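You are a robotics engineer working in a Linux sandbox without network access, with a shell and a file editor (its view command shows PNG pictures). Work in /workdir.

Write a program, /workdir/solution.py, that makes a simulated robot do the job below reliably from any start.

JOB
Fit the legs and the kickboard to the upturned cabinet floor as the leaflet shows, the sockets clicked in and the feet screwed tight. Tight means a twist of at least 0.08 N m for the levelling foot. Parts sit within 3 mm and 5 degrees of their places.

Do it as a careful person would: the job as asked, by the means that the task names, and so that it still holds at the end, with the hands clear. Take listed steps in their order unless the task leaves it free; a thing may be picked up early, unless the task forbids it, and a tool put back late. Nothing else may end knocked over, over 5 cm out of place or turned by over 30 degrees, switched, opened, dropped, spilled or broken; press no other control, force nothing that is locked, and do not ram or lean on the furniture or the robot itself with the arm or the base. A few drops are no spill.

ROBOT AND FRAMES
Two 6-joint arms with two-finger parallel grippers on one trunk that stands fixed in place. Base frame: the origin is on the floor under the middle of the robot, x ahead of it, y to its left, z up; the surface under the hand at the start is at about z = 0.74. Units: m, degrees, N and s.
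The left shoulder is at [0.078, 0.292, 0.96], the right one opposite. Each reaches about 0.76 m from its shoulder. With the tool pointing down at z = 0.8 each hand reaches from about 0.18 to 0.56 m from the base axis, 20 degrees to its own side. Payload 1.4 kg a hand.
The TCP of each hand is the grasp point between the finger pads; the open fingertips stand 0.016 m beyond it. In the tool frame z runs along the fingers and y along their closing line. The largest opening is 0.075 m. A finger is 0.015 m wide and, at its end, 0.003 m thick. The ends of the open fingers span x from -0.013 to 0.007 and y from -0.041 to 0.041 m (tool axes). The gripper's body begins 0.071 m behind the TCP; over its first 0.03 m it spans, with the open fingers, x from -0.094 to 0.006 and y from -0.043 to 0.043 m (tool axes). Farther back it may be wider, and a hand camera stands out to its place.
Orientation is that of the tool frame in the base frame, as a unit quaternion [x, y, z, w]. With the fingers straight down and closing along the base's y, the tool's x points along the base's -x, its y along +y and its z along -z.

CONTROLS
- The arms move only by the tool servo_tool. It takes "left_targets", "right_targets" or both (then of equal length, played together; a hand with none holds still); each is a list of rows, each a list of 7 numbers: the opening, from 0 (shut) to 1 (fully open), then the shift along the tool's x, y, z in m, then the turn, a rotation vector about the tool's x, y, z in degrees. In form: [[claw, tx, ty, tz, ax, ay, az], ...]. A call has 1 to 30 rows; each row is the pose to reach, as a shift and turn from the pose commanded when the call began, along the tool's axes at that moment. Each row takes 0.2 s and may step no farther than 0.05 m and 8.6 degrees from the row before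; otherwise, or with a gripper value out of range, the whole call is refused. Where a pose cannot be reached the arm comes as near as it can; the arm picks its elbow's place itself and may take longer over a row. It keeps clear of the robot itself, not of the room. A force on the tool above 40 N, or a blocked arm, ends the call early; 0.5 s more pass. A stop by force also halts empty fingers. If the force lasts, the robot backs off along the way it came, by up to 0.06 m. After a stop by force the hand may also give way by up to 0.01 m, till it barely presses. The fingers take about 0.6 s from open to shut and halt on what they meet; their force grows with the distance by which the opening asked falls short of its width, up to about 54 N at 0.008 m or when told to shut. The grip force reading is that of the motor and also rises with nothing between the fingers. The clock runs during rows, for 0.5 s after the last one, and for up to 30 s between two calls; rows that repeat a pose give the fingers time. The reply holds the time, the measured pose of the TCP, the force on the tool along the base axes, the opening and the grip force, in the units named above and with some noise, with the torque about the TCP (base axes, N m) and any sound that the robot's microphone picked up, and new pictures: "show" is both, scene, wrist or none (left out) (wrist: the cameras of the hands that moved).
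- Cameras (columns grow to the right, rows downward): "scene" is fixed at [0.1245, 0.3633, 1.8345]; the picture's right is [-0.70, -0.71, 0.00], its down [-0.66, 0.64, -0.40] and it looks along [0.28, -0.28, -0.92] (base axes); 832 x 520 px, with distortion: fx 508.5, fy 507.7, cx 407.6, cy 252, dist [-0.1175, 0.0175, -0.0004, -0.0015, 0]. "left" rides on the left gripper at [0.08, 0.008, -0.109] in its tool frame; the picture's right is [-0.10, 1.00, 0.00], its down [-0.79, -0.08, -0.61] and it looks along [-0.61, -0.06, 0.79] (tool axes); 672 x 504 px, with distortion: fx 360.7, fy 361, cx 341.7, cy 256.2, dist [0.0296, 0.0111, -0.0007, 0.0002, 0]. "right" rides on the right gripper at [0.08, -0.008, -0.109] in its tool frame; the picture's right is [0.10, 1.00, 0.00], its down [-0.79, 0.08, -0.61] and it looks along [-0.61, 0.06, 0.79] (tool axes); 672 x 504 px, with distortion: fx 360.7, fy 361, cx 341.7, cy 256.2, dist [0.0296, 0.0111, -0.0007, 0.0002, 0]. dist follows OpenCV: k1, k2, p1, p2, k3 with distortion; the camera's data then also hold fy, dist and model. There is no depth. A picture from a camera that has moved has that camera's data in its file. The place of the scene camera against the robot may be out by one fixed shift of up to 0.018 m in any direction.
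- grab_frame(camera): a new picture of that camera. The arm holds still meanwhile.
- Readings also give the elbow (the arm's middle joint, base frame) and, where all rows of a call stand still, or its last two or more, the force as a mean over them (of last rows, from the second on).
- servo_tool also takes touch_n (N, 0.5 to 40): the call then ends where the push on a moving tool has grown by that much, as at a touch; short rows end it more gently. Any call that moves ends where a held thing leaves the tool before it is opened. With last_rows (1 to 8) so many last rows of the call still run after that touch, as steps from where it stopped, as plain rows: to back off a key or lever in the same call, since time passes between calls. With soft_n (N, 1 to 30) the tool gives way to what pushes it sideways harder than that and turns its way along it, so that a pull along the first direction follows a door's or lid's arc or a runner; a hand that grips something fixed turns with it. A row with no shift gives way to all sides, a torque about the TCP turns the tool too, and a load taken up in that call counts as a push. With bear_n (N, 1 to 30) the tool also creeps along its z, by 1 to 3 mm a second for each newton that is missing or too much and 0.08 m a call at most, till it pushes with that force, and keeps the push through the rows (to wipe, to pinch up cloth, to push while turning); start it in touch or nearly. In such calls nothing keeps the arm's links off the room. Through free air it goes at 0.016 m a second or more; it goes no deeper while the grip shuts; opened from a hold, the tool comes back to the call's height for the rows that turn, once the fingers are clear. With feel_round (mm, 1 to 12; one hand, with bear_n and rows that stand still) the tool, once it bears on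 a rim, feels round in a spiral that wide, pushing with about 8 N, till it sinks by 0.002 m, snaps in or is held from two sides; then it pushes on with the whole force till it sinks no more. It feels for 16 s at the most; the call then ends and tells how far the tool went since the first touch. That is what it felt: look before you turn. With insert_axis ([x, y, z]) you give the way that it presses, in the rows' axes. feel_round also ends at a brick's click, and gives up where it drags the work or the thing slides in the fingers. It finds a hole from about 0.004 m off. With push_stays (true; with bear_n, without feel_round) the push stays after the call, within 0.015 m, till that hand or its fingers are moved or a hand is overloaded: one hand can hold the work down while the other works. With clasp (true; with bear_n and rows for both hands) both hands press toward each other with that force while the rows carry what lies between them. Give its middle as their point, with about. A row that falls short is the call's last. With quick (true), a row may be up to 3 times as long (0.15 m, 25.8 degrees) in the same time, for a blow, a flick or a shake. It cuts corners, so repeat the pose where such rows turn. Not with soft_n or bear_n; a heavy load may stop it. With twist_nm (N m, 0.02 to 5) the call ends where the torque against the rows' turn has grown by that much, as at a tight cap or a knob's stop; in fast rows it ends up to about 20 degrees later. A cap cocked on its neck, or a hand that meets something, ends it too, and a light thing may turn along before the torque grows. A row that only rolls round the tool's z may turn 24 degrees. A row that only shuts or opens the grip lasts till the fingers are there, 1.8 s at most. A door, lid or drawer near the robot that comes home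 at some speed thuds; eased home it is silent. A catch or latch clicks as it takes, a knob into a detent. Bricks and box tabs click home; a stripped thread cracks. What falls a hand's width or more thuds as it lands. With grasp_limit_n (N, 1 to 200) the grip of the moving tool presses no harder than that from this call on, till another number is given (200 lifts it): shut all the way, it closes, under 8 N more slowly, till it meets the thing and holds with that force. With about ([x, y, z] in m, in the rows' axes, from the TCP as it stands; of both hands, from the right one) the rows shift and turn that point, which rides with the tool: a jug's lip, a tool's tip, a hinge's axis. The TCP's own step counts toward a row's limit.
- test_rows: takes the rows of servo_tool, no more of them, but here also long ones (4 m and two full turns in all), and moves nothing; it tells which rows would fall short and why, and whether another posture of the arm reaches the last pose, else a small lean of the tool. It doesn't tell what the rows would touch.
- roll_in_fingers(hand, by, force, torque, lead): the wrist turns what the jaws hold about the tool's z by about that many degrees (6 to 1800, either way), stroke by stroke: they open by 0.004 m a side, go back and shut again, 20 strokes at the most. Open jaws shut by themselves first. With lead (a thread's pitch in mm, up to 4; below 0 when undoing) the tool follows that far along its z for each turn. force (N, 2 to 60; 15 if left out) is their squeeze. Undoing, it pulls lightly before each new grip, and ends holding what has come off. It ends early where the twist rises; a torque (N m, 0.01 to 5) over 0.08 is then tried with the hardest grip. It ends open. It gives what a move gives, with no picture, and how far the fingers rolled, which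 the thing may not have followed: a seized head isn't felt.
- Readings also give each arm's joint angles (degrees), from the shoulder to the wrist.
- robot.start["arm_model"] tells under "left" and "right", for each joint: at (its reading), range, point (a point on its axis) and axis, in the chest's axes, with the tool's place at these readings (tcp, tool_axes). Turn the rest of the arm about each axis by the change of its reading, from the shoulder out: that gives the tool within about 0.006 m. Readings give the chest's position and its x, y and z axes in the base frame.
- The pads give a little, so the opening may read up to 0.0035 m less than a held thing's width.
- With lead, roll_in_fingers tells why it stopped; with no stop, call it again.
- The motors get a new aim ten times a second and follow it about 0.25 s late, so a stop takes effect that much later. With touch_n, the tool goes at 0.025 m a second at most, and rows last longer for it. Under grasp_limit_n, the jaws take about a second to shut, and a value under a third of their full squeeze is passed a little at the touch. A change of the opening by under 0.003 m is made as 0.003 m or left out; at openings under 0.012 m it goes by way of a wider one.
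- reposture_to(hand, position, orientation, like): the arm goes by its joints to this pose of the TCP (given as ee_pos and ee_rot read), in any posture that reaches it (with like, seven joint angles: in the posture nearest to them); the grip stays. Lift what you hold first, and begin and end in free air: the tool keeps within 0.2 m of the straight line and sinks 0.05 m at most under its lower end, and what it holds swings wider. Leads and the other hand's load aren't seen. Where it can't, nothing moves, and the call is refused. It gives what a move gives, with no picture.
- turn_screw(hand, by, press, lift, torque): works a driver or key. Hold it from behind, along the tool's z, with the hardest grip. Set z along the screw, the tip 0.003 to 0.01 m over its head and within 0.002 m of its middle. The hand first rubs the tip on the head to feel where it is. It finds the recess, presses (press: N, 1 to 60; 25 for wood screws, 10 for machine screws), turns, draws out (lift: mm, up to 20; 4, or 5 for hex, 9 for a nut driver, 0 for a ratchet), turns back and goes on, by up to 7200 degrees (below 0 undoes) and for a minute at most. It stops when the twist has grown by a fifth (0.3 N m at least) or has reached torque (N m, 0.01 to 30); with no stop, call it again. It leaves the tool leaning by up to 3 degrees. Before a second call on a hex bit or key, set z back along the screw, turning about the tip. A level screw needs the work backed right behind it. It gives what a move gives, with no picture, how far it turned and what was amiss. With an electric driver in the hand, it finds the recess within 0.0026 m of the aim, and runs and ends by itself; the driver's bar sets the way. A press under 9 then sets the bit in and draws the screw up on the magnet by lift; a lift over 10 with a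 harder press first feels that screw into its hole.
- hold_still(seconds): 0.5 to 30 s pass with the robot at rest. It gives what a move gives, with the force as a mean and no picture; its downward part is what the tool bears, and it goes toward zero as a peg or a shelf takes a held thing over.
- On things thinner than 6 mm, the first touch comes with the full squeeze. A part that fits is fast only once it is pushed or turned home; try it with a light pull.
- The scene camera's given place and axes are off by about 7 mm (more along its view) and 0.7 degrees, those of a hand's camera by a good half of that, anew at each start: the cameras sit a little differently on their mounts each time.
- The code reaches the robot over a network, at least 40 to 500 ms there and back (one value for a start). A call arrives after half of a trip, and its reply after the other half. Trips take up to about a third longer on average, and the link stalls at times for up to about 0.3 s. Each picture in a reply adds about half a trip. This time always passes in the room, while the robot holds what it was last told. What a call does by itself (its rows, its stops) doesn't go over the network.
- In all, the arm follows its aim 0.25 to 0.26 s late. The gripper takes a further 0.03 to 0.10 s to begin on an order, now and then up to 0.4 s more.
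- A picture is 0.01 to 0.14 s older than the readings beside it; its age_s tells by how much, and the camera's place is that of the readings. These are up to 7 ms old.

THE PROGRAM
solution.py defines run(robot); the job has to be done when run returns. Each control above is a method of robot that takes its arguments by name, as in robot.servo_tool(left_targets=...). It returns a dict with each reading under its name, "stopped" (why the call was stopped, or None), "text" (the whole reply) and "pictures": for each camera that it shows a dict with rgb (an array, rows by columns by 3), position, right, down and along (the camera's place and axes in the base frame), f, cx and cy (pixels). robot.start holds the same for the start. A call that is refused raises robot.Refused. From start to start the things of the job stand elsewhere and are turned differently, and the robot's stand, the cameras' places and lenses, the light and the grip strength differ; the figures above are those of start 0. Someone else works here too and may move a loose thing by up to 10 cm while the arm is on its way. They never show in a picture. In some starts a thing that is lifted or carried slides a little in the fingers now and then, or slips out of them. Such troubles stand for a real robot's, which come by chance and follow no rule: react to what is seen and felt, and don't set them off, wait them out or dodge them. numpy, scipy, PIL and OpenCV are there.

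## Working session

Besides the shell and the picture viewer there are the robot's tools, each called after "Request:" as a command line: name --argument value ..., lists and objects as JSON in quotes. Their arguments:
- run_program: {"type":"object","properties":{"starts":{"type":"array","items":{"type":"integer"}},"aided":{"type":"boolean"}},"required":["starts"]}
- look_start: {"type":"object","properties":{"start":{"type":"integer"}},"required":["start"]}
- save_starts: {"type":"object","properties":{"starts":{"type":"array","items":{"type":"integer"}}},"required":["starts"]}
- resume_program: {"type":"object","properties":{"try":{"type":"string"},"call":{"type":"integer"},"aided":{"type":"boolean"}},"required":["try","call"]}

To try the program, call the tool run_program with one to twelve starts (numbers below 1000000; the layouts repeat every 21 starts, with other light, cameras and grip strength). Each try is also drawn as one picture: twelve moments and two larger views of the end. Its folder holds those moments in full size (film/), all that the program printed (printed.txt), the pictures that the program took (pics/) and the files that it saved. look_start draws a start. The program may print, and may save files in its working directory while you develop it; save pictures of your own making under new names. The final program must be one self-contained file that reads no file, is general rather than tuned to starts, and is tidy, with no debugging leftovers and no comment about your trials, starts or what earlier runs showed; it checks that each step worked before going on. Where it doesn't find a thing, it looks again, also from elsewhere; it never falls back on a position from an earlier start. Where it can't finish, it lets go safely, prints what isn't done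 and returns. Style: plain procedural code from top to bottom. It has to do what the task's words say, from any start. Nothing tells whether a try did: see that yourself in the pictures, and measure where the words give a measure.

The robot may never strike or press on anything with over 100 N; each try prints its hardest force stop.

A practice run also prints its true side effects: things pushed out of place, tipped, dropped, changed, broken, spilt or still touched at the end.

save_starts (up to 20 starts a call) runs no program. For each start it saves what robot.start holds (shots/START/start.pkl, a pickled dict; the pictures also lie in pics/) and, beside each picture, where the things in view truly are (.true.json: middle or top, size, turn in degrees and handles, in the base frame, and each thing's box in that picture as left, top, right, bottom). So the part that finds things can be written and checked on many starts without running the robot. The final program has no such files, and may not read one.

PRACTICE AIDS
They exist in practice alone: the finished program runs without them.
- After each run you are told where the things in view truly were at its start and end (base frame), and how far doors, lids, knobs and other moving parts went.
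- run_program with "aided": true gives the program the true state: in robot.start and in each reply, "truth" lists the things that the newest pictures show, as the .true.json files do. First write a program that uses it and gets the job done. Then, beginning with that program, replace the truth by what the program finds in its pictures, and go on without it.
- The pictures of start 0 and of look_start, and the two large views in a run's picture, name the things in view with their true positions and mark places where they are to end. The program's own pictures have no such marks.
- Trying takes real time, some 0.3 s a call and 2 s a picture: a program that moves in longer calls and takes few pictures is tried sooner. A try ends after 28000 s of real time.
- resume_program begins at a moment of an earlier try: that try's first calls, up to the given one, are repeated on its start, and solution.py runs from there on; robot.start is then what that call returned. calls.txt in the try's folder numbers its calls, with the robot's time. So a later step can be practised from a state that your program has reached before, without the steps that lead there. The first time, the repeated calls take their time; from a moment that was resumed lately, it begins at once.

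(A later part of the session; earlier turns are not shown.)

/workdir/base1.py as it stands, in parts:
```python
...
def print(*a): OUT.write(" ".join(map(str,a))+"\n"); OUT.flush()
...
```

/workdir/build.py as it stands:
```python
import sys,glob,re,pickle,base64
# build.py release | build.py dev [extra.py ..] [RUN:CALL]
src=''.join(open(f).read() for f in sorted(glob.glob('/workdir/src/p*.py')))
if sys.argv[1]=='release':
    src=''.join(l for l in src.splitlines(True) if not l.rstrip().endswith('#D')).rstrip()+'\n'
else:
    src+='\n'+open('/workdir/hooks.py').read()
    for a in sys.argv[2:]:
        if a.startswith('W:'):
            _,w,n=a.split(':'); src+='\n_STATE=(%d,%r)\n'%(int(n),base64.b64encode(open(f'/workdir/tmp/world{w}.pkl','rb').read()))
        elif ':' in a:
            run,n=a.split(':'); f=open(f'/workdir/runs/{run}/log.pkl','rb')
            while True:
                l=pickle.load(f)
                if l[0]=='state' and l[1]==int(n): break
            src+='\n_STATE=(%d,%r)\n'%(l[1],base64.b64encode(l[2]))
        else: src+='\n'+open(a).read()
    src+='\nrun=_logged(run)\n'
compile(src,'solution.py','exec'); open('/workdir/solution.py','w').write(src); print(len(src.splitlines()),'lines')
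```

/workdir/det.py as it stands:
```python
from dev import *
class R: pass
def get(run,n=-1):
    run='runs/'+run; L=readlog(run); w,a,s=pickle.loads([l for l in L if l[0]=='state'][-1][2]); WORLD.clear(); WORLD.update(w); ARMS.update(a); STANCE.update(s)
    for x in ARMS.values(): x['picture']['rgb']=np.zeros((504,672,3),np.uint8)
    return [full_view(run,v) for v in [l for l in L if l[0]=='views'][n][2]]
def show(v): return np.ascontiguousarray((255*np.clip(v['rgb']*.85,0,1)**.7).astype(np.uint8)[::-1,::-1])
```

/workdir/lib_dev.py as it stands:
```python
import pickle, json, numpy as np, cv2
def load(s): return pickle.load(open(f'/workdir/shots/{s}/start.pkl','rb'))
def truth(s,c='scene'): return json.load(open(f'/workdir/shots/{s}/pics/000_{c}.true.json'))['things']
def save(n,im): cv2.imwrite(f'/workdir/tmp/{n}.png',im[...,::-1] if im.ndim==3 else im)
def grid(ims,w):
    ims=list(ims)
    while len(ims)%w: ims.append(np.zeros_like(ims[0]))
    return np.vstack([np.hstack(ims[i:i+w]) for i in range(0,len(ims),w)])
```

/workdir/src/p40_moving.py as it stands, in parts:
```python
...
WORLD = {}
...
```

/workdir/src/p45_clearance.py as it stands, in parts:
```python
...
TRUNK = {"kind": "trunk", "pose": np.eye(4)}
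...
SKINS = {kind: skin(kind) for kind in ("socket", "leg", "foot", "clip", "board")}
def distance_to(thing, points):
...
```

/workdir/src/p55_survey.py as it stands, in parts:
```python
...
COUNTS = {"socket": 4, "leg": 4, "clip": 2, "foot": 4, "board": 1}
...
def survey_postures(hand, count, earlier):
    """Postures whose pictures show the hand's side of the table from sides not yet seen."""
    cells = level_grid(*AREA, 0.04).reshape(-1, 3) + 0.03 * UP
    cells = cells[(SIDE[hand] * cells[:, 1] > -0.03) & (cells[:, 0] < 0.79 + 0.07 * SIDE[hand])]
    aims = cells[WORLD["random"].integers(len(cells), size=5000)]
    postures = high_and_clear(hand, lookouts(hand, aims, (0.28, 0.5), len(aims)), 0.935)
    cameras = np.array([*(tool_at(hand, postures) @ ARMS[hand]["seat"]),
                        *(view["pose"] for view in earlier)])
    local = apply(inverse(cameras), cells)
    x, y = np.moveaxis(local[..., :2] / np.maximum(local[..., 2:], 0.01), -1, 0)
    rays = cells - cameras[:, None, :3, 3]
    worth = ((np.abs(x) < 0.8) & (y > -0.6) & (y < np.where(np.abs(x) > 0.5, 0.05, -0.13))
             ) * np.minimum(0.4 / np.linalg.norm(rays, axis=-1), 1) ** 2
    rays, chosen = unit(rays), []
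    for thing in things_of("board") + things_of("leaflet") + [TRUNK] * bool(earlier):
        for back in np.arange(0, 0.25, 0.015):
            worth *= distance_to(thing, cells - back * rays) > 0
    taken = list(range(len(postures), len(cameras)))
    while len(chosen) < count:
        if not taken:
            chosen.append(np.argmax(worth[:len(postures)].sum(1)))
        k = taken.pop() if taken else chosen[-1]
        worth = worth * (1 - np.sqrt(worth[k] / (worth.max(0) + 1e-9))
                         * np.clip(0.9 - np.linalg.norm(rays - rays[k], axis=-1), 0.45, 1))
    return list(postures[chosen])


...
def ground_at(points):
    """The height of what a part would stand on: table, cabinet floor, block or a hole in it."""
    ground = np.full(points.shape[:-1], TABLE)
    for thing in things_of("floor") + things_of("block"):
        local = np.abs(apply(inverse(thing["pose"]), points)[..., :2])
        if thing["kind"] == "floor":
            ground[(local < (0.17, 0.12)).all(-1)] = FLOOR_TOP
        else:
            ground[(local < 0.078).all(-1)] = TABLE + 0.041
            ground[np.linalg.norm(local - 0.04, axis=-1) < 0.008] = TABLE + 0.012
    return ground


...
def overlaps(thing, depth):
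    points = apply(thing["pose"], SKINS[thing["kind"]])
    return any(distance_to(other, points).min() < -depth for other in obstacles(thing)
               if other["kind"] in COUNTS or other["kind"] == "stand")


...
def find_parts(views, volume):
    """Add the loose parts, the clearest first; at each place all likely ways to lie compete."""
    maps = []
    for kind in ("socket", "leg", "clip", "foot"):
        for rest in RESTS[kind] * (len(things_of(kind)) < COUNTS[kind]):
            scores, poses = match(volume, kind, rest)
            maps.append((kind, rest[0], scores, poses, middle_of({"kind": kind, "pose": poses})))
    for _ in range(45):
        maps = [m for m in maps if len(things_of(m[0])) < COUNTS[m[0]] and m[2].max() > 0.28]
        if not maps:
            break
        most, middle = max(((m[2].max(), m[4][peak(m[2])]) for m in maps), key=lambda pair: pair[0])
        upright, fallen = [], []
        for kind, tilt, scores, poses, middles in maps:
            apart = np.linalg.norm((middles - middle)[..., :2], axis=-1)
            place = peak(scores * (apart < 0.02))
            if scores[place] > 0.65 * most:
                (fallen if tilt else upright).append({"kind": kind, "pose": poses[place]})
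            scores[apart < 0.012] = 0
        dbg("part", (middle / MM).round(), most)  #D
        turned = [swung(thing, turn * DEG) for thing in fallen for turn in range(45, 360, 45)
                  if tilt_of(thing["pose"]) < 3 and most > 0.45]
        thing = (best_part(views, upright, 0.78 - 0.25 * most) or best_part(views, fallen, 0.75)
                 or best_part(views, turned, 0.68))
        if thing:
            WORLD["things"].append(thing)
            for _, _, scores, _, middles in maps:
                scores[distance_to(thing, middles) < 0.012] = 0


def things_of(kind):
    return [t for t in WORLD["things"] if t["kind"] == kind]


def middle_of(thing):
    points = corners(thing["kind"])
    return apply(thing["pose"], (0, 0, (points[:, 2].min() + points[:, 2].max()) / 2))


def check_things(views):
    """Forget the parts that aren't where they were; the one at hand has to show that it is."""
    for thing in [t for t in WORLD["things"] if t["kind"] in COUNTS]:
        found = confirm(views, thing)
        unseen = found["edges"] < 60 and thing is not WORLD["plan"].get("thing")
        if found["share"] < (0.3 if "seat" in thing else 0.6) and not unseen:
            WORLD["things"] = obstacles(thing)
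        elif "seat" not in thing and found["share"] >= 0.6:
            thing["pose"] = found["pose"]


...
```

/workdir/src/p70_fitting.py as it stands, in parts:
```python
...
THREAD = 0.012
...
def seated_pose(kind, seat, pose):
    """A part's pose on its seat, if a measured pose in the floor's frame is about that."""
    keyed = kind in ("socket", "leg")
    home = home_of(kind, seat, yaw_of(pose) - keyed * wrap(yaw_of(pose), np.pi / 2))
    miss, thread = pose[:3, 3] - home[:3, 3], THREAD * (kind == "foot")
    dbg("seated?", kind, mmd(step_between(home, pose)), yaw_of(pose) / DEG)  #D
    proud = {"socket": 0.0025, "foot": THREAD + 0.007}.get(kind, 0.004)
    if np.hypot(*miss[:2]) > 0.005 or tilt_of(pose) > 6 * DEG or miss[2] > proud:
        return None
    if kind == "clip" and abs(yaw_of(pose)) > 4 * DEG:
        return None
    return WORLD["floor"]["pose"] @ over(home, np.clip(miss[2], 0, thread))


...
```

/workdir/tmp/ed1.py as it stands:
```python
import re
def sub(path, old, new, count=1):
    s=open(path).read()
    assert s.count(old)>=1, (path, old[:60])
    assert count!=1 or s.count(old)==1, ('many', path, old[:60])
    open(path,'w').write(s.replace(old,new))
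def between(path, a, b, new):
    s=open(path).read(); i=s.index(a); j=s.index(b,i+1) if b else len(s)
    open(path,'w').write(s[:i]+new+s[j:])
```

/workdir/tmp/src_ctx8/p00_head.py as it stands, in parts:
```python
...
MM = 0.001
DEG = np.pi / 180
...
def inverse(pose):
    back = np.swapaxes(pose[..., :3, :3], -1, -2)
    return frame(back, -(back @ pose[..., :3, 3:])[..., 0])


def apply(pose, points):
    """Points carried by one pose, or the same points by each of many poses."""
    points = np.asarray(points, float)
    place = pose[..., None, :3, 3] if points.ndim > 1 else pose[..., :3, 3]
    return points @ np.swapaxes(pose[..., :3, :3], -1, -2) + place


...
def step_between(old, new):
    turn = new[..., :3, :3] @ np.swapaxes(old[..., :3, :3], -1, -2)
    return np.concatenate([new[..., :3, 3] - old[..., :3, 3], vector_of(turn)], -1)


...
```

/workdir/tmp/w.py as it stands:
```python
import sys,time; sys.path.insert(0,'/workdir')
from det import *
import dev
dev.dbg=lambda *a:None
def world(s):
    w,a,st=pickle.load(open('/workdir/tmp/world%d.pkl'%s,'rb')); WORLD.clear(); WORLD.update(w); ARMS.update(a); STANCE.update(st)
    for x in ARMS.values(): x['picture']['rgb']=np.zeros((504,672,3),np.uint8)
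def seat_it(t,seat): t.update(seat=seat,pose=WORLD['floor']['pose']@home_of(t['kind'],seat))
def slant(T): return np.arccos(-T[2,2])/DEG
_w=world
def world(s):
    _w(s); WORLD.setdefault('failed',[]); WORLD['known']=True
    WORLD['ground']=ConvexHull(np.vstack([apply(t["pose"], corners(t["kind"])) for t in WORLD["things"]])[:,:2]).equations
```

```bash
cd /workdir; export OMP_NUM_THREADS=1 OPENBLAS_NUM_THREADS=1; sed -i 's/V=get(glob.glob(.runs\/02\[89\]_start%d.%s)\[0\]\[5:\]); t=time.time();/V=get(glob.glob("runs\/02[89]_start%d"%s)[0][5:]); WORLD["things"]=[WORLD["floor"]]; WORLD["plan"]={}; t=time.time();/' tmp/d4.py; (timeout 500 python3 tmp/d4.py 0 1 2 3 4 5 6 7 8 9 10 11 12 13 14 15 16 17 18 19 20 > tmp/d4.txt 2>&1 &) ; timeout 420 python3 fake.py 0 2>&1 | tail -20; grep -E "PLAN|TROUBLE|WORLD|Trace|Error|cpu" tmp/fake0/out.txt | cut -c1-200 | head -40; tail -3 tmp/fake0/out.txt | cut -c1-200; cat tmp/d4.txt
```

```text
54 174s WORLD floor[317, 49, 748] board[513, 29, 803] stand[513, 29, 755] leg[429, 324, 787] foot[392, -145, 772] leg[508, 283, 787] clip[281, -197, 748] socket[348, 311, 759] foot[341, -320, 772] foo
54 174s PLAN socket [450. 464. 759.] tilt 0 left seat 2 slant 10 pad [ 0.  0. 28.] [-23.  44.  90.  35.  88. -10.]
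70 210s PLAN socket [280. 446. 759.] tilt 0 left seat 3 slant 10 pad [ 0.  0. 28.] [-34.  17. 136.  17.  92.  12.]
86 247s PLAN socket [348. 311. 759.] tilt 0 left seat 0 slant 10 pad [ 0.  0. 28.] [ -2.  21. 130.  19.  91.   5.]
102 283s PLAN socket [214. 349. 759.] tilt 0 left seat 1 slant 5 pad [ 0.  0. 27.] [-10.  12. 147.  26.  92. -23.]
125 338s TROUBLE the socket hasn't stayed in its place
151 423s WORLD floor[317, 46, 748] board[513, 29, 803] stand[513, 29, 755] leg[429, 324, 787] foot[393, -145, 771] leg[508, 283, 787] clip[281, -197, 747] foot[341, -320, 772] foot[206, -189, 772] leg
151 423s PLAN leg [508. 283. 787.] tilt 0 left seat 2 slant 10 pad [ 0.  0. 60.] [  3.  46.  78.  47.  85. -29.]
170 462s PLAN leg [429. 324. 787.] tilt 0 left seat 3 slant 10 pad [ 0.  0. 60.] [ -4.  31. 105.  34.  91.   7.]
189 502s PLAN leg [339. 520. 787.] tilt 0 left seat 0 slant 10 pad [ 0.  0. 60.] [-37.  28. 109.  34.  85. -28.]
208 544s PLAN leg [565. 134. 787.] tilt 0 left seat 1 slant 15 pad [ 0.  0. 60.] [18. 64. 45. 56. 95. 18.]
227 585s PLAN clip [ 281. -197.  747.] tilt 0 left seat 2 slant 0 pad [ 0.  0. 11.] [ 62.  77.  31.  72.  90. 109.]
247 631s PLAN clip [ 558. -214.  747.] tilt 0 right seat 3 slant 12 pad [ 0.  0. 13.] [ 10.  66.  52.  62.  78. -90.]
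274 694s PLAN foot [ 206. -189.  772.] tilt 0 left seat 2 slant 5 pad [ 0.  0. 52.] [71. 67. 41. 70. 95. 72.]
324 828s TROUBLE a foot isn't where it was
350 915s WORLD floor[315, 49, 748] board[513, 29, 803] stand[513, 29, 755] foot[393, -145, 772] foot[341, -320, 772] foot[573, -119, 772]
351 919s TROUBLE a foot isn't where it was
379 1006s WORLD floor[315, 49, 748] board[513, 29, 803] stand[513, 29, 755] foot[393, -145, 772] foot[341, -320, 772] foot[574, -119, 772]
400 1073s WORLD floor[315, 49, 748] board[513, 29, 803] stand[513, 29, 755] foot[393, -145, 772] foot[341, -320, 772] foot[574, -119, 772] foot[393, -145, 771]
400 1073s PLAN foot [ 393. -145.  772.] tilt 0 left seat 2 slant 20 pad [ 0.  0. 53.] [53. 65. 45. 50. 87. -8.]
424 1123s TROUBLE a foot isn't where it was
449 1209s WORLD floor[315, 50, 748] board[513, 30, 803] stand[513, 29, 755] foot[341, -320, 772] foot[574, -119, 772]
469 1270s WORLD floor[315, 50, 748] board[513, 30, 803] stand[513, 29, 755] foot[341, -320, 772] foot[574, -119, 772] foot[341, -320, 772]
473 1283s TROUBLE a foot isn't where it was
495 1361s WORLD floor[315, 50, 748] board[513, 29, 803] stand[513, 29, 755] foot[341, -321, 772] foot[574, -119, 772] foot[341, -320, 772]
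498 1371s TROUBLE a foot isn't where it was
523 1455s WORLD floor[315, 50, 748] board[513, 29, 803] stand[513, 29, 755] foot[341, -321, 772] foot[574, -119, 772] foot[341, -320, 772]
526 1464s TROUBLE a foot isn't where it was
551 1547s WORLD floor[315, 50, 748] board[513, 29, 803] stand[513, 29, 755] foot[341, -320, 772] foot[574, -119, 772] foot[342, -320, 772]
637 1806s TROUBLE a foot doesn't get tight
662 1887s WORLD floor[315, 50, 748] board[513, 30, 803] stand[513, 29, 755] foot[341, -320, 772] foot[573, -119, 772] foot[341, -320, 772]
747 2144s TROUBLE a foot doesn't get tight
772 2228s WORLD floor[315, 50, 748] board[513, 30, 803] stand[513, 29, 755] foot[341, -321, 772] foot[574, -119, 772] foot[341, -320, 772]
775 2238s TROUBLE a foot isn't where it was
798 2321s confirm block [ 317. -232.  760.] 0 0.11
798 2321s confirm block [ 393. -217.  760.] 0.01 0.12
798 2321s confirm block [ 405. -221.  760.] 0.01 0.04
```

```bash
cd /workdir; cat > tmp/e.py <<'EOF'
from ed1 import *
p='/workdir/src/p55_survey.py'
sub(p,'''    for _ in range(45):
        maps = [m for m in maps if''','''    for thing in things_of(*COUNTS):
        for _, _, scores, _, middles in maps:
            scores[distance_to(thing, middles) < 0.004] = 0
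    for _ in range(45):
        maps = [m for m in maps if''')
sub(p,'''def things_of(kind):
    return [t for t in WORLD["things"] if t["kind"] == kind]''','''def things_of(*kinds):
    return [t for t in WORLD["things"] if t["kind"] in kinds]''')
sub(p,'''    points = apply(thing["pose"], SKINS[thing["kind"]])
    return any(''','''    points = np.vstack([apply(thing["pose"], SKINS[thing["kind"]]), middle_of(thing)])
    return any(''')
sub(p,'for thing in things_of("board") + things_of("leaflet") + [TRUNK]','for thing in things_of("board", "leaflet") + [TRUNK]')
sub(p,'for thing in things_of("floor") + things_of("block"):','for thing in things_of("floor", "block"):')
sub(p,'for thing in [t for t in WORLD["things"] if t["kind"] in COUNTS]:','for thing in things_of(*COUNTS):')
EOF
cd tmp && python3 e.py; cd ..; python3 build.py dev; awk '$1>=118 && $1<=125' tmp/fake0/out.txt | cut -c1-170 | tail -8; awk '$1>=314 && $1<=324' tmp/fake0/out.txt | cut -c1-170 | tail -8; cat tmp/d4.txt
```

```text
2690 lines
122 332s ! servo_tool {'heard': 'snap'}
122 334s lower -0 8 err -0.4 0.9 2.8 0.1 -0.1 0 lag 0.2 4.2 1.9 -3.8 -0.5 0.2 F 0 0 0 T 0 0 0
124 336s open l tcp [234.6 -63.3 782.4] lag [ 0.2  0.8  0.6 -0.5 -0.4  0.3] F [0 0 0] T [0, 0, 0] o 66 0
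125 338s fit floor holes 0.86 114 d [-0.   0.3 -2.8  0.5 -0.5 -0.1] sd [0.1 0.3 0.8 0.5 0.4 0.1] at [235.8 -64.5 753.2] -93.2 0.8
125 338s fit m socket 0.99 139 d [-0.4  0.7  3.3 -0.2 -0.   0.1] sd [0.1 0.1 0.2 0.3 0.3 0.2] at [235.5 -63.7 746.5] -3.1 0.7
125 338s seated? socket [-0.7 -0.5  3.3  0.1 -0.2  0.1] 90.07
125 338s    truth socket [0.236, -0.063, 0.746] [np.float64(0.746), 0] yaw -3 tilt 1
125 338s TROUBLE the socket hasn't stayed in its place
315 801s turned l tcp [366.9 165.3 891.4] err [-1.2  0.6 -8.1  0.6  1.   0. ] lag [ 0.4 -1.4  1.1 -1.  -0.4 -0.7] F [0 0 0] T [0, 0, 0] o 54 50
318 810s fit m foot 1.00 152 d [-11.6  -3.5   0.7  -0.    1.6  -5.9] sd [0.2 0.4 0.1 0.4 0.2 0.4] at [360.  160.5 837.3] -21.4 1.6
318 810s foot height 11.01
318 810s    truth foot [0.36, 0.161, 0.837] [np.float64(0.837), 0] yaw 39 tilt 2
319 812s shut l tcp [369.2 162.8 893.1] lag [-0.4 -1.4  1.1 -1.1 -0.4  0.7] F [0 0 0] T [0, 0, 0] o 54 50
321 819s turned l tcp [370.9 166.6 891.4] err [-1.1  0.6 -8.2  0.6  1.  -0.1] lag [ 0.4 -1.4  1.1 -1.1 -0.4 -0.7] F [0 0 0] T [0, 0, 0] o 54 50
324 828s fit m foot 0.06 9 d [ 0.6  3.1 -2.3 -0.6  0.2  6. ] sd [ 0.7 16.1  6.4 16.   3.2  2.5] at [360.6 163.6 833.3] -15.3 0.6
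324 828s TROUBLE a foot isn't where it was
```

```bash
cd /workdir; cat > tmp/e.py <<'EOF'
from ed1 import *
p='/workdir/src/p70_fitting.py'
sub(p,'''    proud = {"socket": 0.0025, "foot": THREAD + 0.007}.get(kind, 0.004)
''','''    proud = {"socket": 0.005 if "snap" in WORLD["sounds"] else 0.0025,
             "foot": THREAD + 0.007}.get(kind, 0.005)
''')
EOF
cd tmp && python3 e.py; cd ..; python3 build.py dev; sleep 45; cat tmp/d4.txt; pgrep -f d4.py
```

```text
2691 lines
8539
8543
```

```bash
cd /workdir; while pgrep -f "tmp/d4.py 0" >/dev/null; do sleep 3; done; cat tmp/d4.txt; ls -la --time-style=full-iso tmp/world*.pkl | awk '{print $7,$9}' | sort | tail -22
```

```text
20:25:37.984517396 tmp/world7.pkl
20:26:25.366877372 tmp/world8.pkl
20:27:09.487537504 tmp/world9.pkl
20:27:54.963539166 tmp/world10.pkl
20:40:06.310616290 tmp/world16.pkl
20:41:08.396625849 tmp/world17.pkl
20:41:35.918304099 tmp/world12.pkl
20:42:12.621025041 tmp/world18.pkl
20:42:44.324403602 tmp/world13.pkl
20:43:53.298920000 tmp/world14.pkl
20:44:44.595246673 tmp/world20.pkl
20:44:56.899576517 tmp/world15.pkl
21:03:12.858347705 tmp/world11.pkl
21:03:31.759617264 tmp/world19.pkl
23:09:34.142268816 tmp/world0.pkl
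23:10:42.484035042 tmp/world1.pkl
23:11:40.349847103 tmp/world2.pkl
23:12:44.707900628 tmp/world3.pkl
23:13:44.429192037 tmp/world4.pkl
23:15:06.182824194 tmp/world5.pkl
23:16:02.472803609 tmp/world6.pkl
```

```bash
cd /workdir/tmp; export OMP_NUM_THREADS=1 OPENBLAS_NUM_THREADS=1; cat > t.py <<'EOF'
from w import *
import fake
for s in range(7):
    world(s); th=fake.things_of(s); G=WORLD['floor']['pose']@inverse([t for t in th if t['kind']=='floor'][0]['pose'])
    b=things_of('board')[0]; P=G@[t for t in th if t['kind']=='board'][0]['pose']; d=step_between(P,b['pose'])
    print(s,len(WORLD['things']),(d[:3]/MM).round(1),(d[3:]/DEG).round(1))
EOF
python3 t.py
```

```text
0 19 [-0.5 -0.3  0. ] [ 0.2 -0.7  0.2]
1 19 [-1.3 -1.7 -0.3] [-0.1  0.1 -0.6]
2 19 [ 0.2  0.5 -0.6] [-0.4 -0.7 -0.2]
3 19 [ 0.8  0.6 -2.2] [-0.1 -0.1 -0.1]
4 19 [-0.6 -1.2  0.5] [ 0.1 -1.  -0.2]
5 19 [-0.3  0.7 -0. ] [ 0.  -0.7 -0. ]
6 19 [-0.5 -0.4  0.7] [ 0.2 -1.  -0. ]
```

Request:
run_program --starts '[0,2,9,12,1,3]' --aided true

```text
start 0: the program ran to its end; ended at 2791 s after 824 calls; force stops 0; side effects: none; picture: runs/032_start0/film.png
truly, at the start (base frame, m): cabinet floor middle [0.317, 0.049, 0.748], turned -93.0 degrees; cabinet leg middle [0.508, 0.284, 0.787], turned 170.0 degrees; cabinet leg middle [0.565, 0.135, 0.787], turned 162.0 degrees; cabinet leg middle [0.429, 0.325, 0.787], turned -28.0 degrees; cabinet leg middle [0.339, 0.521, 0.787], turned -50.0 degrees; plinth clip middle [0.285, -0.186, 0.748], turned -20.0 degrees; plinth clip middle [0.561, -0.202, 0.748], turned -12.0 degrees; green kickboard middle [0.509, 0.03, 0.803], turned -90.0 degrees; leg socket middle [0.214, 0.35, 0.759], turned 32.0 degrees; levelling foot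 middle [0.574, -0.118, 0.772], turned 23.0 degrees; leg socket middle [0.28, 0.447, 0.759], turned 91.0 degrees; levelling foot middle [0.342, -0.32, 0.772], turned -163.0 degrees; leg socket middle [0.348, 0.312, 0.759], turned 150.0 degrees; levelling foot middle [0.206, -0.189, 0.772], turned 159.0 degrees; leg socket middle [0.45, 0.465, 0.759], turned 35.0 degrees; levelling foot middle [0.393, -0.145, 0.772], turned -37.0 degrees
truly, at the end (base frame, m): cabinet floor middle [0.317, 0.049, 0.748], turned -93.0 degrees; cabinet leg middle [0.375, 0.162, 0.809], turned 174.0 degrees; cabinet leg middle [0.363, -0.068, 0.809], turned 85.0 degrees; cabinet leg middle [0.236, -0.061, 0.808], turned -93.0 degrees; cabinet leg middle [0.248, 0.167, 0.809], turned -94.0 degrees; plinth clip middle [0.385, 0.162, 0.792], turned -90.0 degrees; plinth clip middle [0.374, -0.069, 0.792], turned -94.0 degrees; green kickboard middle [0.509, 0.03, 0.803], turned -90.0 degrees; leg socket middle [0.236, -0.062, 0.765], turned -3.0 degrees; levelling foot middle [0.247, 0.166, 0.859], turned 86.0 degrees; leg socket middle [0.248, 0.168, 0.766], turned -3.0 degrees; levelling foot middle [0.364, -0.069, 0.858], turned -125.0 degrees; leg socket middle [0.363, -0.068, 0.765], turned 87.0 degrees; levelling foot middle [0.27, -0.249, 0.772], turned -73.0 degrees; leg socket middle [0.375, 0.162, 0.765], turned -3.0 degrees; levelling foot middle [0.375, 0.162, 0.858], turned -6.0 degrees
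Trouble: the right arm was stopped: stopped in row 6 (right hand): the held thing left the tool; the commanded pose is now the measured one.
Trouble: no hand can take a foot to its place.
Trouble: no hand can take a foot to its place.
Trouble: no hand can take a foot to its place.
Trouble: no hand can take a foot to its place.
Trouble: no hand can take a foot to its place.
Trouble: no hand can take a foot to its place.
Trouble: no hand can take a foot to its place.
Trouble: the left arm was stopped: out of reach.
Trouble: no hand can take a foot to its place.
Trouble: no hand can take a foot to its place.
Trouble: no hand can take a foot to its place.
Trouble: no hand can take a foot to its place.
Not done: 1 x foot not fitted, 1 x board not fitted.

start 2: the program ran to its end; ended at 4705 s after 1431 calls; force stops 0; side effects: none; picture: runs/032_start2/film.png
truly, at the start (base frame, m): cabinet floor middle [0.419, 0.135, 0.748], turned -83.0 degrees; cabinet leg middle [0.675, 0.282, 0.787], turned -104.0 degrees; cabinet leg middle [0.602, 0.454, 0.787], turned 177.0 degrees; cabinet leg middle [0.412, 0.594, 0.787], turned 108.0 degrees; cabinet leg middle [0.672, 0.421, 0.787], turned -153.0 degrees; plinth clip middle [0.323, -0.297, 0.748], turned -101.0 degrees; plinth clip middle [0.326, -0.209, 0.748], turned 114.0 degrees; green kickboard middle [0.609, 0.13, 0.803], turned -90.0 degrees; leg socket middle [0.61, 0.566, 0.759], turned -144.0 degrees; levelling foot middle [0.415, -0.303, 0.772], turned 179.0 degrees; leg socket middle [0.35, 0.497, 0.759], turned -81.0 degrees; levelling foot middle [0.365, -0.1, 0.772], turned 22.0 degrees; leg socket middle [0.517, 0.415, 0.759], turned 53.0 degrees; levelling foot middle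 [0.557, -0.301, 0.772], turned -36.0 degrees; leg socket middle [0.509, 0.518, 0.759], turned 23.0 degrees; levelling foot middle [0.664, -0.262, 0.772], turned -47.0 degrees
truly, at the end (base frame, m): cabinet floor middle [0.418, 0.135, 0.748], turned -84.0 degrees; cabinet leg middle [0.331, 0.24, 0.809], turned -174.0 degrees; cabinet leg middle [0.456, 0.255, 0.809], turned 96.0 degrees; cabinet leg middle [0.355, 0.012, 0.809], turned 7.0 degrees; cabinet leg middle [0.502, 0.098, 0.85], turned 68.0 degrees; plinth clip middle [0.466, 0.256, 0.792], turned -83.0 degrees; plinth clip middle [0.512, 0.032, 0.78], turned -79.0 degrees; green kickboard middle [0.609, 0.13, 0.803], turned -90.0 degrees; leg socket middle [0.331, 0.241, 0.766], turned 96.0 degrees; levelling foot middle [0.415, -0.303, 0.772], turned 179.0 degrees; leg socket middle [0.356, 0.013, 0.765], turned -174.0 degrees; levelling foot middle [0.365, -0.1, 0.772], turned 22.0 degrees; leg socket middle [0.482, 0.027, 0.765], turned 6.0 degrees; levelling foot middle [0.502, 0.098, 0.788], turned -111.0 degrees; leg socket middle [0.457, 0.255, 0.765], turned 6.0 degrees; levelling foot middle [0.664, -0.262, 0.772], turned -47.0 degrees
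Trouble: a leg isn't where it was.
Trouble: the clip doesn't go into its place.
Trouble: a clip isn't where it was.
Trouble: the clip doesn't go into its place.
Trouble: the clip doesn't go into its place.
Trouble: a clip isn't where it was.
Trouble: a clip isn't to be found.
Trouble: a clip isn't where it was.
Trouble: the cabinet floor isn't where it was.
Trouble: a leg isn't where it was.
Trouble: no hand can take a leg to its place.
Trouble: no hand can take a leg to its place.
Trouble: a leg isn't where it was.
Not done: 1 x leg not fitted, 1 x clip not fitted, 4 x foot not fitted, 1 x board not fitted.

start 9: the program ran to its end; ended at 2329 s after 755 calls; force stops 0; side effects: none; picture: runs/032_start9/film.png
truly, at the start (base frame, m): cabinet floor middle [0.38, 0.18, 0.748], turned -90.0 degrees; cabinet leg middle [0.262, 0.506, 0.787], turned 99.0 degrees; cabinet leg middle [0.654, 0.543, 0.787], turned -69.0 degrees; cabinet leg middle [0.468, 0.422, 0.787], turned -51.0 degrees; cabinet leg middle [0.583, 0.574, 0.787], turned -54.0 degrees; plinth clip middle [0.279, -0.07, 0.748], turned 36.0 degrees; plinth clip middle [0.278, -0.264, 0.748], turned -179.0 degrees; green kickboard middle [0.559, 0.18, 0.803], turned -90.0 degrees; leg socket middle [0.401, 0.563, 0.759], turned 143.0 degrees; levelling foot middle [0.246, 0.06, 0.772], turned -152.0 degrees; leg socket middle [0.574, 0.463, 0.759], turned -56.0 degrees; levelling foot middle [0.496, -0.009, 0.772], turned 61.0 degrees; leg socket middle [0.33, 0.414, 0.759], turned -112.0 degrees; levelling foot middle [0.618, -0.18, 0.772], turned -31.0 degrees; leg socket middle [0.671, 0.362, 0.759], turned -52.0 degrees; levelling foot middle [0.445, -0.271, 0.772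], turned 173.0 degrees
truly, at the end (base frame, m): cabinet floor middle [0.38, 0.18, 0.748], turned -90.0 degrees; cabinet leg middle [0.432, 0.295, 0.808], turned 90.0 degrees; cabinet leg middle [0.305, 0.295, 0.809], turned 178.0 degrees; cabinet leg middle [0.432, 0.065, 0.808], turned -90.0 degrees; cabinet leg middle [0.305, 0.065, 0.808], turned -90.0 degrees; plinth clip middle [0.441, 0.064, 0.792], turned -91.0 degrees; plinth clip middle [0.441, 0.294, 0.792], turned -91.0 degrees; green kickboard middle [0.473, 0.178, 0.814], turned -90.0 degrees; leg socket middle [0.305, 0.065, 0.765], turned 90.0 degrees; levelling foot middle [0.432, 0.295, 0.858], turned -150.0 degrees; leg socket middle [0.432, 0.295, 0.765], turned -90.0 degrees; levelling foot middle [0.305, 0.295, 0.858], turned 58.0 degrees; leg socket middle [0.432, 0.065, 0.765], turned -180.0 degrees; levelling foot middle [0.431, 0.065, 0.858], turned 28.0 degrees; leg socket middle [0.305, 0.295, 0.765], turned 0.0 degrees; levelling foot middle [0.305, 0.065, 0.858], turned -150.0 degrees
Trouble: the board hasn't stayed in its place.
All parts are fitted.

start 12: the program ran to its end; ended at 2053 s after 720 calls; force stops 0; side effects: none; picture: runs/032_start12/film.png
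truly, at the start (base frame, m): cabinet floor middle [0.377, 0.032, 0.748], turned -91.0 degrees; cabinet leg middle [0.675, 0.424, 0.787], turned -146.0 degrees; cabinet leg middle [0.533, 0.434, 0.787], turned 42.0 degrees; cabinet leg middle [0.678, 0.089, 0.787], turned 88.0 degrees; cabinet leg middle [0.63, 0.321, 0.787], turned -114.0 degrees; plinth clip middle [0.342, -0.19, 0.748], turned -173.0 degrees; plinth clip middle [0.315, -0.308, 0.748], turned 65.0 degrees; green kickboard middle [0.559, 0.03, 0.803], turned -90.0 degrees; leg socket middle [0.355, 0.29, 0.759], turned 36.0 degrees; levelling foot middle [0.593, -0.263, 0.772], turned 76.0 degrees; leg socket middle [0.281, 0.501, 0.759], turned 40.0 degrees; levelling foot middle [0.25, -0.19, 0.772], turned 86.0 degrees; leg socket middle [0.478, 0.306, 0.759], turned -152.0 degrees; levelling foot middle [0.635, -0.124, 0.772], turned -67.0 degrees; leg socket middle [0.444, 0.471, 0.759], turned -134.0 degrees; levelling foot middle [0.411, -0.397, 0.772], turned -2.0 degrees
truly, at the end (base frame, m): cabinet floor middle [0.378, 0.032, 0.748], turned -90.0 degrees; cabinet leg middle [0.429, -0.084, 0.808], turned 90.0 degrees; cabinet leg middle [0.431, 0.147, 0.809], turned -1.0 degrees; cabinet leg middle [0.304, 0.147, 0.808], turned -179.0 degrees; cabinet leg middle [0.302, -0.083, 0.809], turned 177.0 degrees; plinth clip middle [0.44, 0.146, 0.792], turned -93.0 degrees; plinth clip middle [0.438, -0.084, 0.792], turned -92.0 degrees; green kickboard middle [0.471, 0.029, 0.814], turned -91.0 degrees; leg socket middle [0.304, 0.148, 0.765], turned 0.0 degrees; levelling foot middle [0.302, -0.083, 0.858], turned 118.0 degrees; leg socket middle [0.302, -0.082, 0.765], turned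 -90.0 degrees; levelling foot middle [0.431, 0.147, 0.858], turned 87.0 degrees; leg socket middle [0.431, 0.147, 0.765], turned 180.0 degrees; levelling foot middle [0.304, 0.147, 0.858], turned -120.0 degrees; leg socket middle [0.429, -0.083, 0.765], turned 90.0 degrees; levelling foot middle [0.429, -0.084, 0.858], turned 89.0 degrees
Trouble: the fingers missed the foot.
Trouble: a foot isn't where it was.
All parts are fitted.

start 1: the program ran to its end; ended at 2398 s after 856 calls; force stops 0; side effects: none; picture: runs/032_start1/film.png
truly, at the start (base frame, m): cabinet floor middle [0.381, 0.108, 0.748], turned -94.0 degrees; cabinet leg middle [0.285, 0.553, 0.787], turned 142.0 degrees; cabinet leg middle [0.555, 0.337, 0.787], turned 167.0 degrees; cabinet leg middle [0.402, 0.452, 0.787], turned 172.0 degrees; cabinet leg middle [0.58, 0.415, 0.787], turned 6.0 degrees; plinth clip middle [0.264, -0.141, 0.748], turned -78.0 degrees; plinth clip middle [0.635, -0.241, 0.748], turned 151.0 degrees; green kickboard middle [0.559, 0.13, 0.803], turned -90.0 degrees; leg socket middle [0.408, 0.361, 0.759], turned 23.0 degrees; levelling foot middle [0.616, -0.025, 0.772], turned -91.0 degrees; leg socket middle [0.298, 0.431, 0.759], turned -108.0 degrees; levelling foot middle [0.409, -0.296, 0.772], turned -68.0 degrees; leg socket middle [0.652, 0.271, 0.759], turned 153.0 degrees; levelling foot middle [0.522, -0.301, 0.772], turned 83.0 degrees; leg socket middle [0.699, 0.521, 0.759], turned -164.0 degrees; levelling foot middle [0.368, -0.142, 0.772], turned 87.0 degrees
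truly, at the end (base frame, m): cabinet floor middle [0.381, 0.107, 0.748], turned -94.0 degrees; cabinet leg middle [0.425, -0.011, 0.808], turned 86.0 degrees; cabinet leg middle [0.439, 0.218, 0.809], turned 86.0 degrees; cabinet leg middle [0.299, -0.003, 0.808], turned 85.0 degrees; cabinet leg middle [0.313, 0.227, 0.808], turned -6.0 degrees; plinth clip middle [0.449, 0.217, 0.792], turned -95.0 degrees; plinth clip middle [0.435, -0.012, 0.792], turned -95.0 degrees; green kickboard middle [0.473, 0.099, 0.814], turned -94.0 degrees; leg socket middle [0.313, 0.227, 0.765], turned -4.0 degrees; levelling foot middle [0.439, 0.218, 0.858], turned -124.0 degrees; leg socket middle [0.44, 0.219, 0.765], turned 176.0 degrees; levelling foot middle [0.299, -0.003, 0.858], turned -36.0 degrees; leg socket middle [0.425, -0.011, 0.765], turned 176.0 degrees; levelling foot middle [0.425, -0.011, 0.858], turned 176.0 degrees; leg socket middle [0.299, -0.003, 0.765], turned 86.0 degrees; levelling foot middle [0.313, 0.227, 0.858], turned 115.0 degrees
Trouble: the fingers missed the foot.
Trouble: the foot isn't in the fingers as it was.
All parts are fitted.

start 3: the program ran to its end; ended at 1870 s after 691 calls; force stops 0; side effects: none; picture: runs/032_start3/film.png
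truly, at the start (base frame, m): cabinet floor middle [0.43, 0.08, 0.748], turned -90.0 degrees; cabinet leg middle [0.688, 0.168, 0.787], turned 151.0 degrees; cabinet leg middle [0.681, 0.384, 0.787], turned 151.0 degrees; cabinet leg middle [0.358, 0.543, 0.787], turned 21.0 degrees; cabinet leg middle [0.401, 0.426, 0.787], turned -60.0 degrees; plinth clip middle [0.369, -0.245, 0.748], turned 7.0 degrees; plinth clip middle [0.284, -0.206, 0.748], turned -36.0 degrees; green kickboard middle [0.609, 0.08, 0.803], turned -90.0 degrees; leg socket middle [0.5, 0.549, 0.759], turned 121.0 degrees; levelling foot middle [0.484, -0.125, 0.772], turned 51.0 degrees; leg socket middle [0.397, 0.334, 0.759], turned -59.0 degrees; levelling foot middle [0.69, -0.094, 0.772], turned -87.0 degrees; leg socket middle [0.72, 0.25, 0.759], turned 175.0 degrees; levelling foot middle [0.475, -0.365, 0.772], turned -132.0 degrees; leg socket middle [0.328, 0.445, 0.759], turned 8.0 degrees; levelling foot middle [0.656, -0.285, 0.772], turned -75.0 degrees
truly, at the end (base frame, m): cabinet floor middle [0.43, 0.079, 0.748], turned -90.0 degrees; cabinet leg middle [0.481, -0.036, 0.809], turned 180.0 degrees; cabinet leg middle [0.355, 0.194, 0.808], turned 179.0 degrees; cabinet leg middle [0.355, -0.036, 0.809], turned -93.0 degrees; cabinet leg middle [0.481, 0.194, 0.808], turned -90.0 degrees; plinth clip middle [0.491, 0.194, 0.792], turned -91.0 degrees; plinth clip middle [0.491, -0.036, 0.792], turned -90.0 degrees; green kickboard middle [0.522, 0.078, 0.814], turned -90.0 degrees; leg socket middle [0.482, 0.194, 0.765], turned 90.0 degrees; levelling foot middle [0.481, -0.036, 0.858], turned 1.0 degrees; leg socket middle [0.354, -0.036, 0.765], turned -90.0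 degrees; levelling foot middle [0.481, 0.194, 0.858], turned -150.0 degrees; leg socket middle [0.481, -0.036, 0.765], turned 90.0 degrees; levelling foot middle [0.354, -0.036, 0.858], turned -92.0 degrees; leg socket middle [0.355, 0.194, 0.765], turned 0.0 degrees; levelling foot middle [0.355, 0.194, 0.858], turned 4.0 degrees
All parts are fitted.
```

```bash
cd /workdir; python3 tmp/sm.py '032_start0' '032_start2' '032_start9' | cut -c1-170
```

```text
== 032_start0
56 183s socket(452,464) l>2 s10 p28 gra2 hov1 lan1 snap
75 253s socket(349,309) l>3 s10 p28 gra1 hov6 lan1 snap
101 309s socket(283,446) l>0 s10 p28 gra1 hov3 lan1 snap
123 358s socket(217,349) l>1 s10 p28 gra1 hov2 lan1 snap
142 407s leg(511,282) l>2 s10 p60 gra2 hov1 lan1 pus1
162 457s leg(566,133) l>3 s15 p60 gra1 hov3 lan1 pus1
183 509s leg(342,519) l>0 s10 p60 gra1 hov3 lan1 pus1
204 560s leg(431,324) l>1 s10 p60 gra1 hov3 lan1 pus1
225 605s clip(283,-197) r>2 s28 p14 gra1 hov7 lan3 pus1
265 693s clip(560,-214) r>3 s12 p13 gra1 hov2 lan1 pus1
287 745s foot(393,-147) l>2 s20 p53 gra1 hov1 lan1 pus1
307 804s screw l n27 p0 strokes 7 h 14,14,13,11,9,7,6,4
354 965s foot(343,-322) r>3 s10 p52 gra2 hov2 lan1 pus1
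378 1026s screw r n27 p0 strokes 8 h 14,14,12,11,9,7,6,4,2
430 1193s foot(574,-121) r>0 s20 p53 gra2 hov2 lan1 pus1
453 1247s screw l n27 p0 strokes 7 h 15,14,13,11,9,7,6,4
503 1406s foot(207,-191) r>1 s0 p52 gra2 !stop:the held thing left the tool TROUBLE the right arm was stopped: stopped in row 6 (right
538 1523s TROUBLE no hand can take a foot to its place
563 1640s TROUBLE no hand can take a foot to its place
591 1759s TROUBLE no hand can take a foot to its place
617 1874s TROUBLE no hand can take a foot to its place
642 1995s TROUBLE no hand can take a foot to its place
668 2109s TROUBLE no hand can take a foot to its place
694 2222s TROUBLE no hand can take a foot to its place TROUBLE the left arm was stopped: out of reach
745 2416s TROUBLE no hand can take a foot to its place
769 2525s TROUBLE no hand can take a foot to its place
795 2640s TROUBLE no hand can take a foot to its place
823 2758s TROUBLE no hand can take a foot to its place
824 2791s cpu 1066 s
== 032_start2
51 193s socket(493,437) l>3 s10 p28 gra2 hov3 lan1 snap
73 279s socket(481,538) l>2 s10 p28 gra1 hov3 lan1 snap
93 332s socket(325,513) l>1 s10 p28 gra2 hov2 lan1 snap
115 385s socket(580,592) l>0 s27 p38 gra3 hov5 lan1 snap
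145 460s leg(650,452) l>3 s35 p62 gra3 hov3 lan1 pus1
171 529s leg(657,312) l>2 s30 p61 TROUBLE a leg isn't where it was
197 638s leg(577,483) l>2 s20 p61 gra3 hov2 lan1 pus1
221 705s leg(380,612) l>1 s10 p60 gra3 hov5 lan1 pus1
252 786s leg(659,312) l>0 s30 p61 gra3 hov4 lan1 pus1
279 853s clip(340,-190) l>3 s28 p14 gra3 hov44 lan12 TROUBLE the clip doesn't go into its place
450 1286s clip(323,-282) r>N s9 p15 gra2
467 1343s clip(344,107) l>3 s12 p13 TROUBLE a clip isn't where it was
496 1456s clip(429,190) l>3 s12 p13 gra1 hov43 lan12 TROUBLE the clip doesn't go into its place
658 1870s clip(492,130) l>3 s12 p13 gra1 hov45 lan13 TROUBLE the clip doesn't go into its place
823 2292s clip(490,130) l>3 s12 p13 gra1 hov35 lan14 pus1
947 2584s clip(342,106) l>2 s12 p13 TROUBLE a clip isn't where it was
1005 2854s TROUBLE a clip isn't to be found
1031 2976s clip(342,106) l>2 s12 p13 TROUBLE a clip isn't where it was
1057 3090s clip(341,105) l>2 s12 p13 gra3 hov9 lan4 pus1
1107 3217s foot(565,-277) r>3 s30 p53 gra2 hov4 lan2 !stop:the force on the tool change TROUBLE the cabinet floor isn't where it was
1203 3603s leg(336,183) l>3 s10 p60 TROUBLE a leg isn't where it was
1266 3909s leg(280,126)t99 r>N s9 p60
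1268 3951s TROUBLE no hand can take a leg to its place
1326 4235s leg(281,125)t99 l>N s9 p60
1327 4271s TROUBLE no hand can take a leg to its place
1386 4546s leg(282,125)t99 l>N s9 p60 gra3
1410 4620s leg(518,131)t90 l>N s21 p61 gra1
1428 4689s leg(493,119) l>3 s10 p60 TROUBLE a leg isn't where it was
1431 4704s cpu 972 s
== 032_start9
51 193s socket(322,421) l>3 s10 p28 gra2 hov3 lan1 snap
74 283s socket(566,478) l>2 s15 p29 gra1 hov1 lan1 snap
90 329s socket(667,379) l>N s35 p30 gra1
104 370s socket(388,572) l>1 s10 p28 gra1 hov3 lan2 snap
126 429s socket(410,153) l>0 s10 p28 gra1 hov3 lan1 snap
146 480s leg(460,433) l>3 s10 p60 gra1 hov1 lan1 pus1
163 530s leg(251,511) l>2 s10 p60 gra1 hov3 lan1 pus1
184 586s leg(570,590) l>1 s30 p61
185 594s leg(571,590) l>1 s30 p61 gra1 hov1 lan1 pus1
202 639s leg(641,561) l>0 s40 p62
203 647s leg(642,560) l>0 s40 p62 gra2 hov2 lan1 pus1
225 702s clip(293,-72) r>3 s24 p14 gra2 hov3 lan1 pus1
256 787s clip(290,-248) l>2 s28 p14 gra1 hov2 lan1 pus1
281 859s foot(628,-164) r>3 s30 p53 gra2 hov2 lan1 pus1
304 930s screw l n27 p0 strokes 8 h 14,14,13,11,9,8,6,4,3
359 1146s foot(249,64) l>2 s10 p52 gra2 hov3 lan1 pus1
383 1212s screw l n27 p0 strokes 8 h 14,14,12,10,9,7,6,4,2
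435 1406s foot(458,-261) r>1 s10 p52 gra2 hov5 lan1 pus1
464 1486s screw l n27 p0 strokes 8 h 14,15,13,11,9,8,6,4,3
519 1685s foot(501,3) l>0 s20 p53 gra2 hov2 lan1 pus1
541 1742s screw l n27 p0 strokes 8 h 14,14,12,11,9,7,5,4,2
593 1934s board(563,194) l>0 s15 p103 gra2 sli30 TROUBLE the board hasn't stayed in its place
720 2238s board(477,191) l>0 s12 p103
721 2249s board(485,191) l>0 s11 p103
722 2254s board(477,192) l>0 s11 p103 gra1 sli6
755 2329s cpu 194 s
```

```bash
cd /workdir; python3 tmp/sm.py '032_start1' '032_start3' '032_start12' | cut -c1-150; for s in 0 2 9 12 1 3; do ls -la --time-style=+%H:%M runs/032_start$s/out.txt | awk '{print $6,$7}'; done
```

```text
== 032_start1
57 175s socket(296,433) l>2 s10 p28 gra2 hov2 lan1 snap
79 252s socket(651,279) l>3 s25 p30 gra2 hov1 lan1 snap
98 298s socket(408,364) l>0 s10 p28 gra1 hov4 lan1 snap
120 345s socket(696,530) l>N s50 p31 gra1
135 383s socket(360,77) r>1 s10 p28 gra1 hov2 lan1 snap
156 432s leg(553,342) l>2 s10 p60 gra1 hov1 lan1 pus1
175 483s leg(282,555) l>3 s10 p60 gra1 hov1 lan1 pus1
192 526s leg(578,422) l>0 s15 p60 gra1 hov1 lan1 pus1
209 568s leg(401,456) l>1 s10 p60 gra1 hov1 lan1 pus1
227 610s clip(260,-141) l>2 s0 p11 gra3 hov8 lan1 pus1
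269 689s clip(648,-225) r>N s30 p17 gra2
287 739s clip(309,152) l>3 s12 p13 gra1 hov1 lan1 pus1
310 793s foot(619,-18) l>2 s39 p63 gra3 TROUBLE the fingers missed the foot
344 911s foot(529,-295) r>3 s15 p52 gra1 hov2 lan1 pus1
366 988s screw r n27 p8 strokes 8 h 14,14,12,10,9,7,5,4,2
418 1161s foot(373,-139) l>0 s20 p53 gra3 hov2 lan1 pus1
445 1228s screw l n27 p0 strokes 8 h 14,14,12,11,9,7,6,4,2
497 1397s foot(416,-292) r>1 s10 p52 gra1 hov2 lan1 pus1
518 1449s screw r n27 p0 strokes 14 h 13,14,12,11,9,7,5,3,2,2,2,2,2,2,2
606 1757s board(567,141) l>N s15 p103 gra3
633 1831s foot(608,-26)t70 r>N s36 p52 gra2
650 1878s foot(360,71)t69 l>2 s29 p54 gra2 TROUBLE the foot isn't in the fingers as it was
696 2020s foot(414,145) l>2 s10 p52 gra1 hov2 lan1 pus1
716 2067s screw l n27 p0 strokes 9 h 14,14,13,11,9,8,6,4,3,2
774 2262s board(509,417) l>0 s12 p103 gra2 sli18
856 2398s cpu 247 s
== 032_start3
57 181s socket(496,548) l>2 s10 p28 gra1 hov3 lan1 snap
77 253s socket(716,247) l>N s45 p31 gra3
96 299s socket(404,43) r>3 s10 p28 gra1 hov3 lan1 snap
120 355s socket(325,445) l>0 s10 p28 gra1 hov1 lan1 snap
138 398s socket(393,333) l>1 s10 p28 gra1 hov2 lan1 snap
157 438s leg(397,425) l>2 s10 p60 gra1 hov2 lan1 pus1
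176 484s leg(684,166) l>3 s40 p62 gra2 hov3 lan1 pus1
199 537s leg(677,381) l>0 s35 p62 gra2 hov1 lan1 pus1
218 582s leg(355,543) l>1 s10 p60 gra1 hov2 lan1 pus1
238 626s clip(364,-258) r>N s12 p16 gra1
256 672s clip(404,44) l>2 s12 p13 gra1 hov2 lan1 pus1
279 729s clip(273,-216) r>3 s12 p13 gra1 hov3 lan1 pus1
305 792s foot(686,-96) r>N s55 p54 gra2
321 841s foot(454,114) l>2 s10 p52 gra1 hov1 lan1 pus1
341 894s screw l n27 p0 strokes 8 h 13,14,12,11,9,7,5,4,2
393 1065s foot(478,-127) r>3 s15 p52 gra3 hov3 lan1 pus1
421 1130s screw r n27 p12 strokes 8 h 13,12,11,9,7,6,5,2,0
473 1304s foot(649,-288) r>0 s35 p54 gra2 hov4 lan1 pus1
501 1366s screw l n27 p0 strokes 8 h 13,14,12,10,8,7,5,3,2
556 1539s foot(468,-368) r>1 s10 p52 gra3 hov5 lan1 pus1
587 1607s screw r n27 p0 strokes 9 h 13,14,12,10,9,7,5,3,2,2
646 1785s board(609,77) l>0 s48 p105 gra3 sli6
691 1870s cpu 182 s
== 032_start12
53 166s socket(468,304) l>2 s10 p28 gra1 hov2 lan1 snap
72 237s socket(435,469) l>3 s15 p29 gra1 hov4 lan1 snap
96 293s socket(345,289) l>0 s10 p28 gra2 hov2 lan1 snap
116 338s socket(272,501) l>1 s10 p28 gra1 hov5 lan2 snap
144 403s leg(525,432) l>2 s10 p60 gra2 hov3 lan1 pus1
167 458s leg(666,421) l>3 s35 p62 gra3 hov2 lan1 pus1
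191 516s leg(665,84) l>N s55 p62 gra2
209 564s leg(445,61) l>0 s10 p60 gra1 hov2 lan1 pus1
228 609s leg(619,318) l>1 s20 p61 gra1 hov3 lan1 pus1
249 659s clip(326,-181) l>2 s20 p14 gra1 hov2 lan1 pus1
271 710s clip(311,-314) r>3 s12 p13 gra2 hov3 lan1 pus1
300 779s foot(235,-191) l>2 s15 p52 gra1 hov1 lan1 pus1
322 843s screw l n27 p0 strokes 7 h 14,15,14,12,10,8,7,5
369 994s foot(395,-401) r>3 s10 p52 gra2 hov4 lan2 pus1
400 1067s screw r n27 p0 strokes 7 h 13,15,13,11,10,8,6,5
447 1227s foot(620,-128) r>0 s30 p53 gra3 TROUBLE the fingers missed the foot
479 1333s foot(578,-267) r>1 s15 p52 gra2 hov3 lan1 pus1
504 1415s screw r n27 p0 strokes 8 h 14,14,12,11,10,8,6,4,3
556 1585s foot(611,-243)t71 r>N s19 p53
558 1603s foot(619,-243)t71 r>N s25 p62 TROUBLE a foot isn't where it was
583 1695s foot(610,-243)t70 r>N s22 p53 gra3
602 1755s foot(394,63) l>0 s10 p52 gra2 hov1 lan1 pus1
624 1808s screw l n27 p0 strokes 8 h 14,15,13,11,9,8,6,4,3
676 1975s board(550,28) l>0 s24 p104 gra2 sli6
720 2053s cpu 244 s
00:14 runs/032_start0/out.txt
00:32 runs/032_start2/out.txt
00:11 runs/032_start9/out.txt
23:58 runs/032_start12/out.txt
00:10 runs/032_start1/out.txt
23:55 runs/032_start3/out.txt
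```

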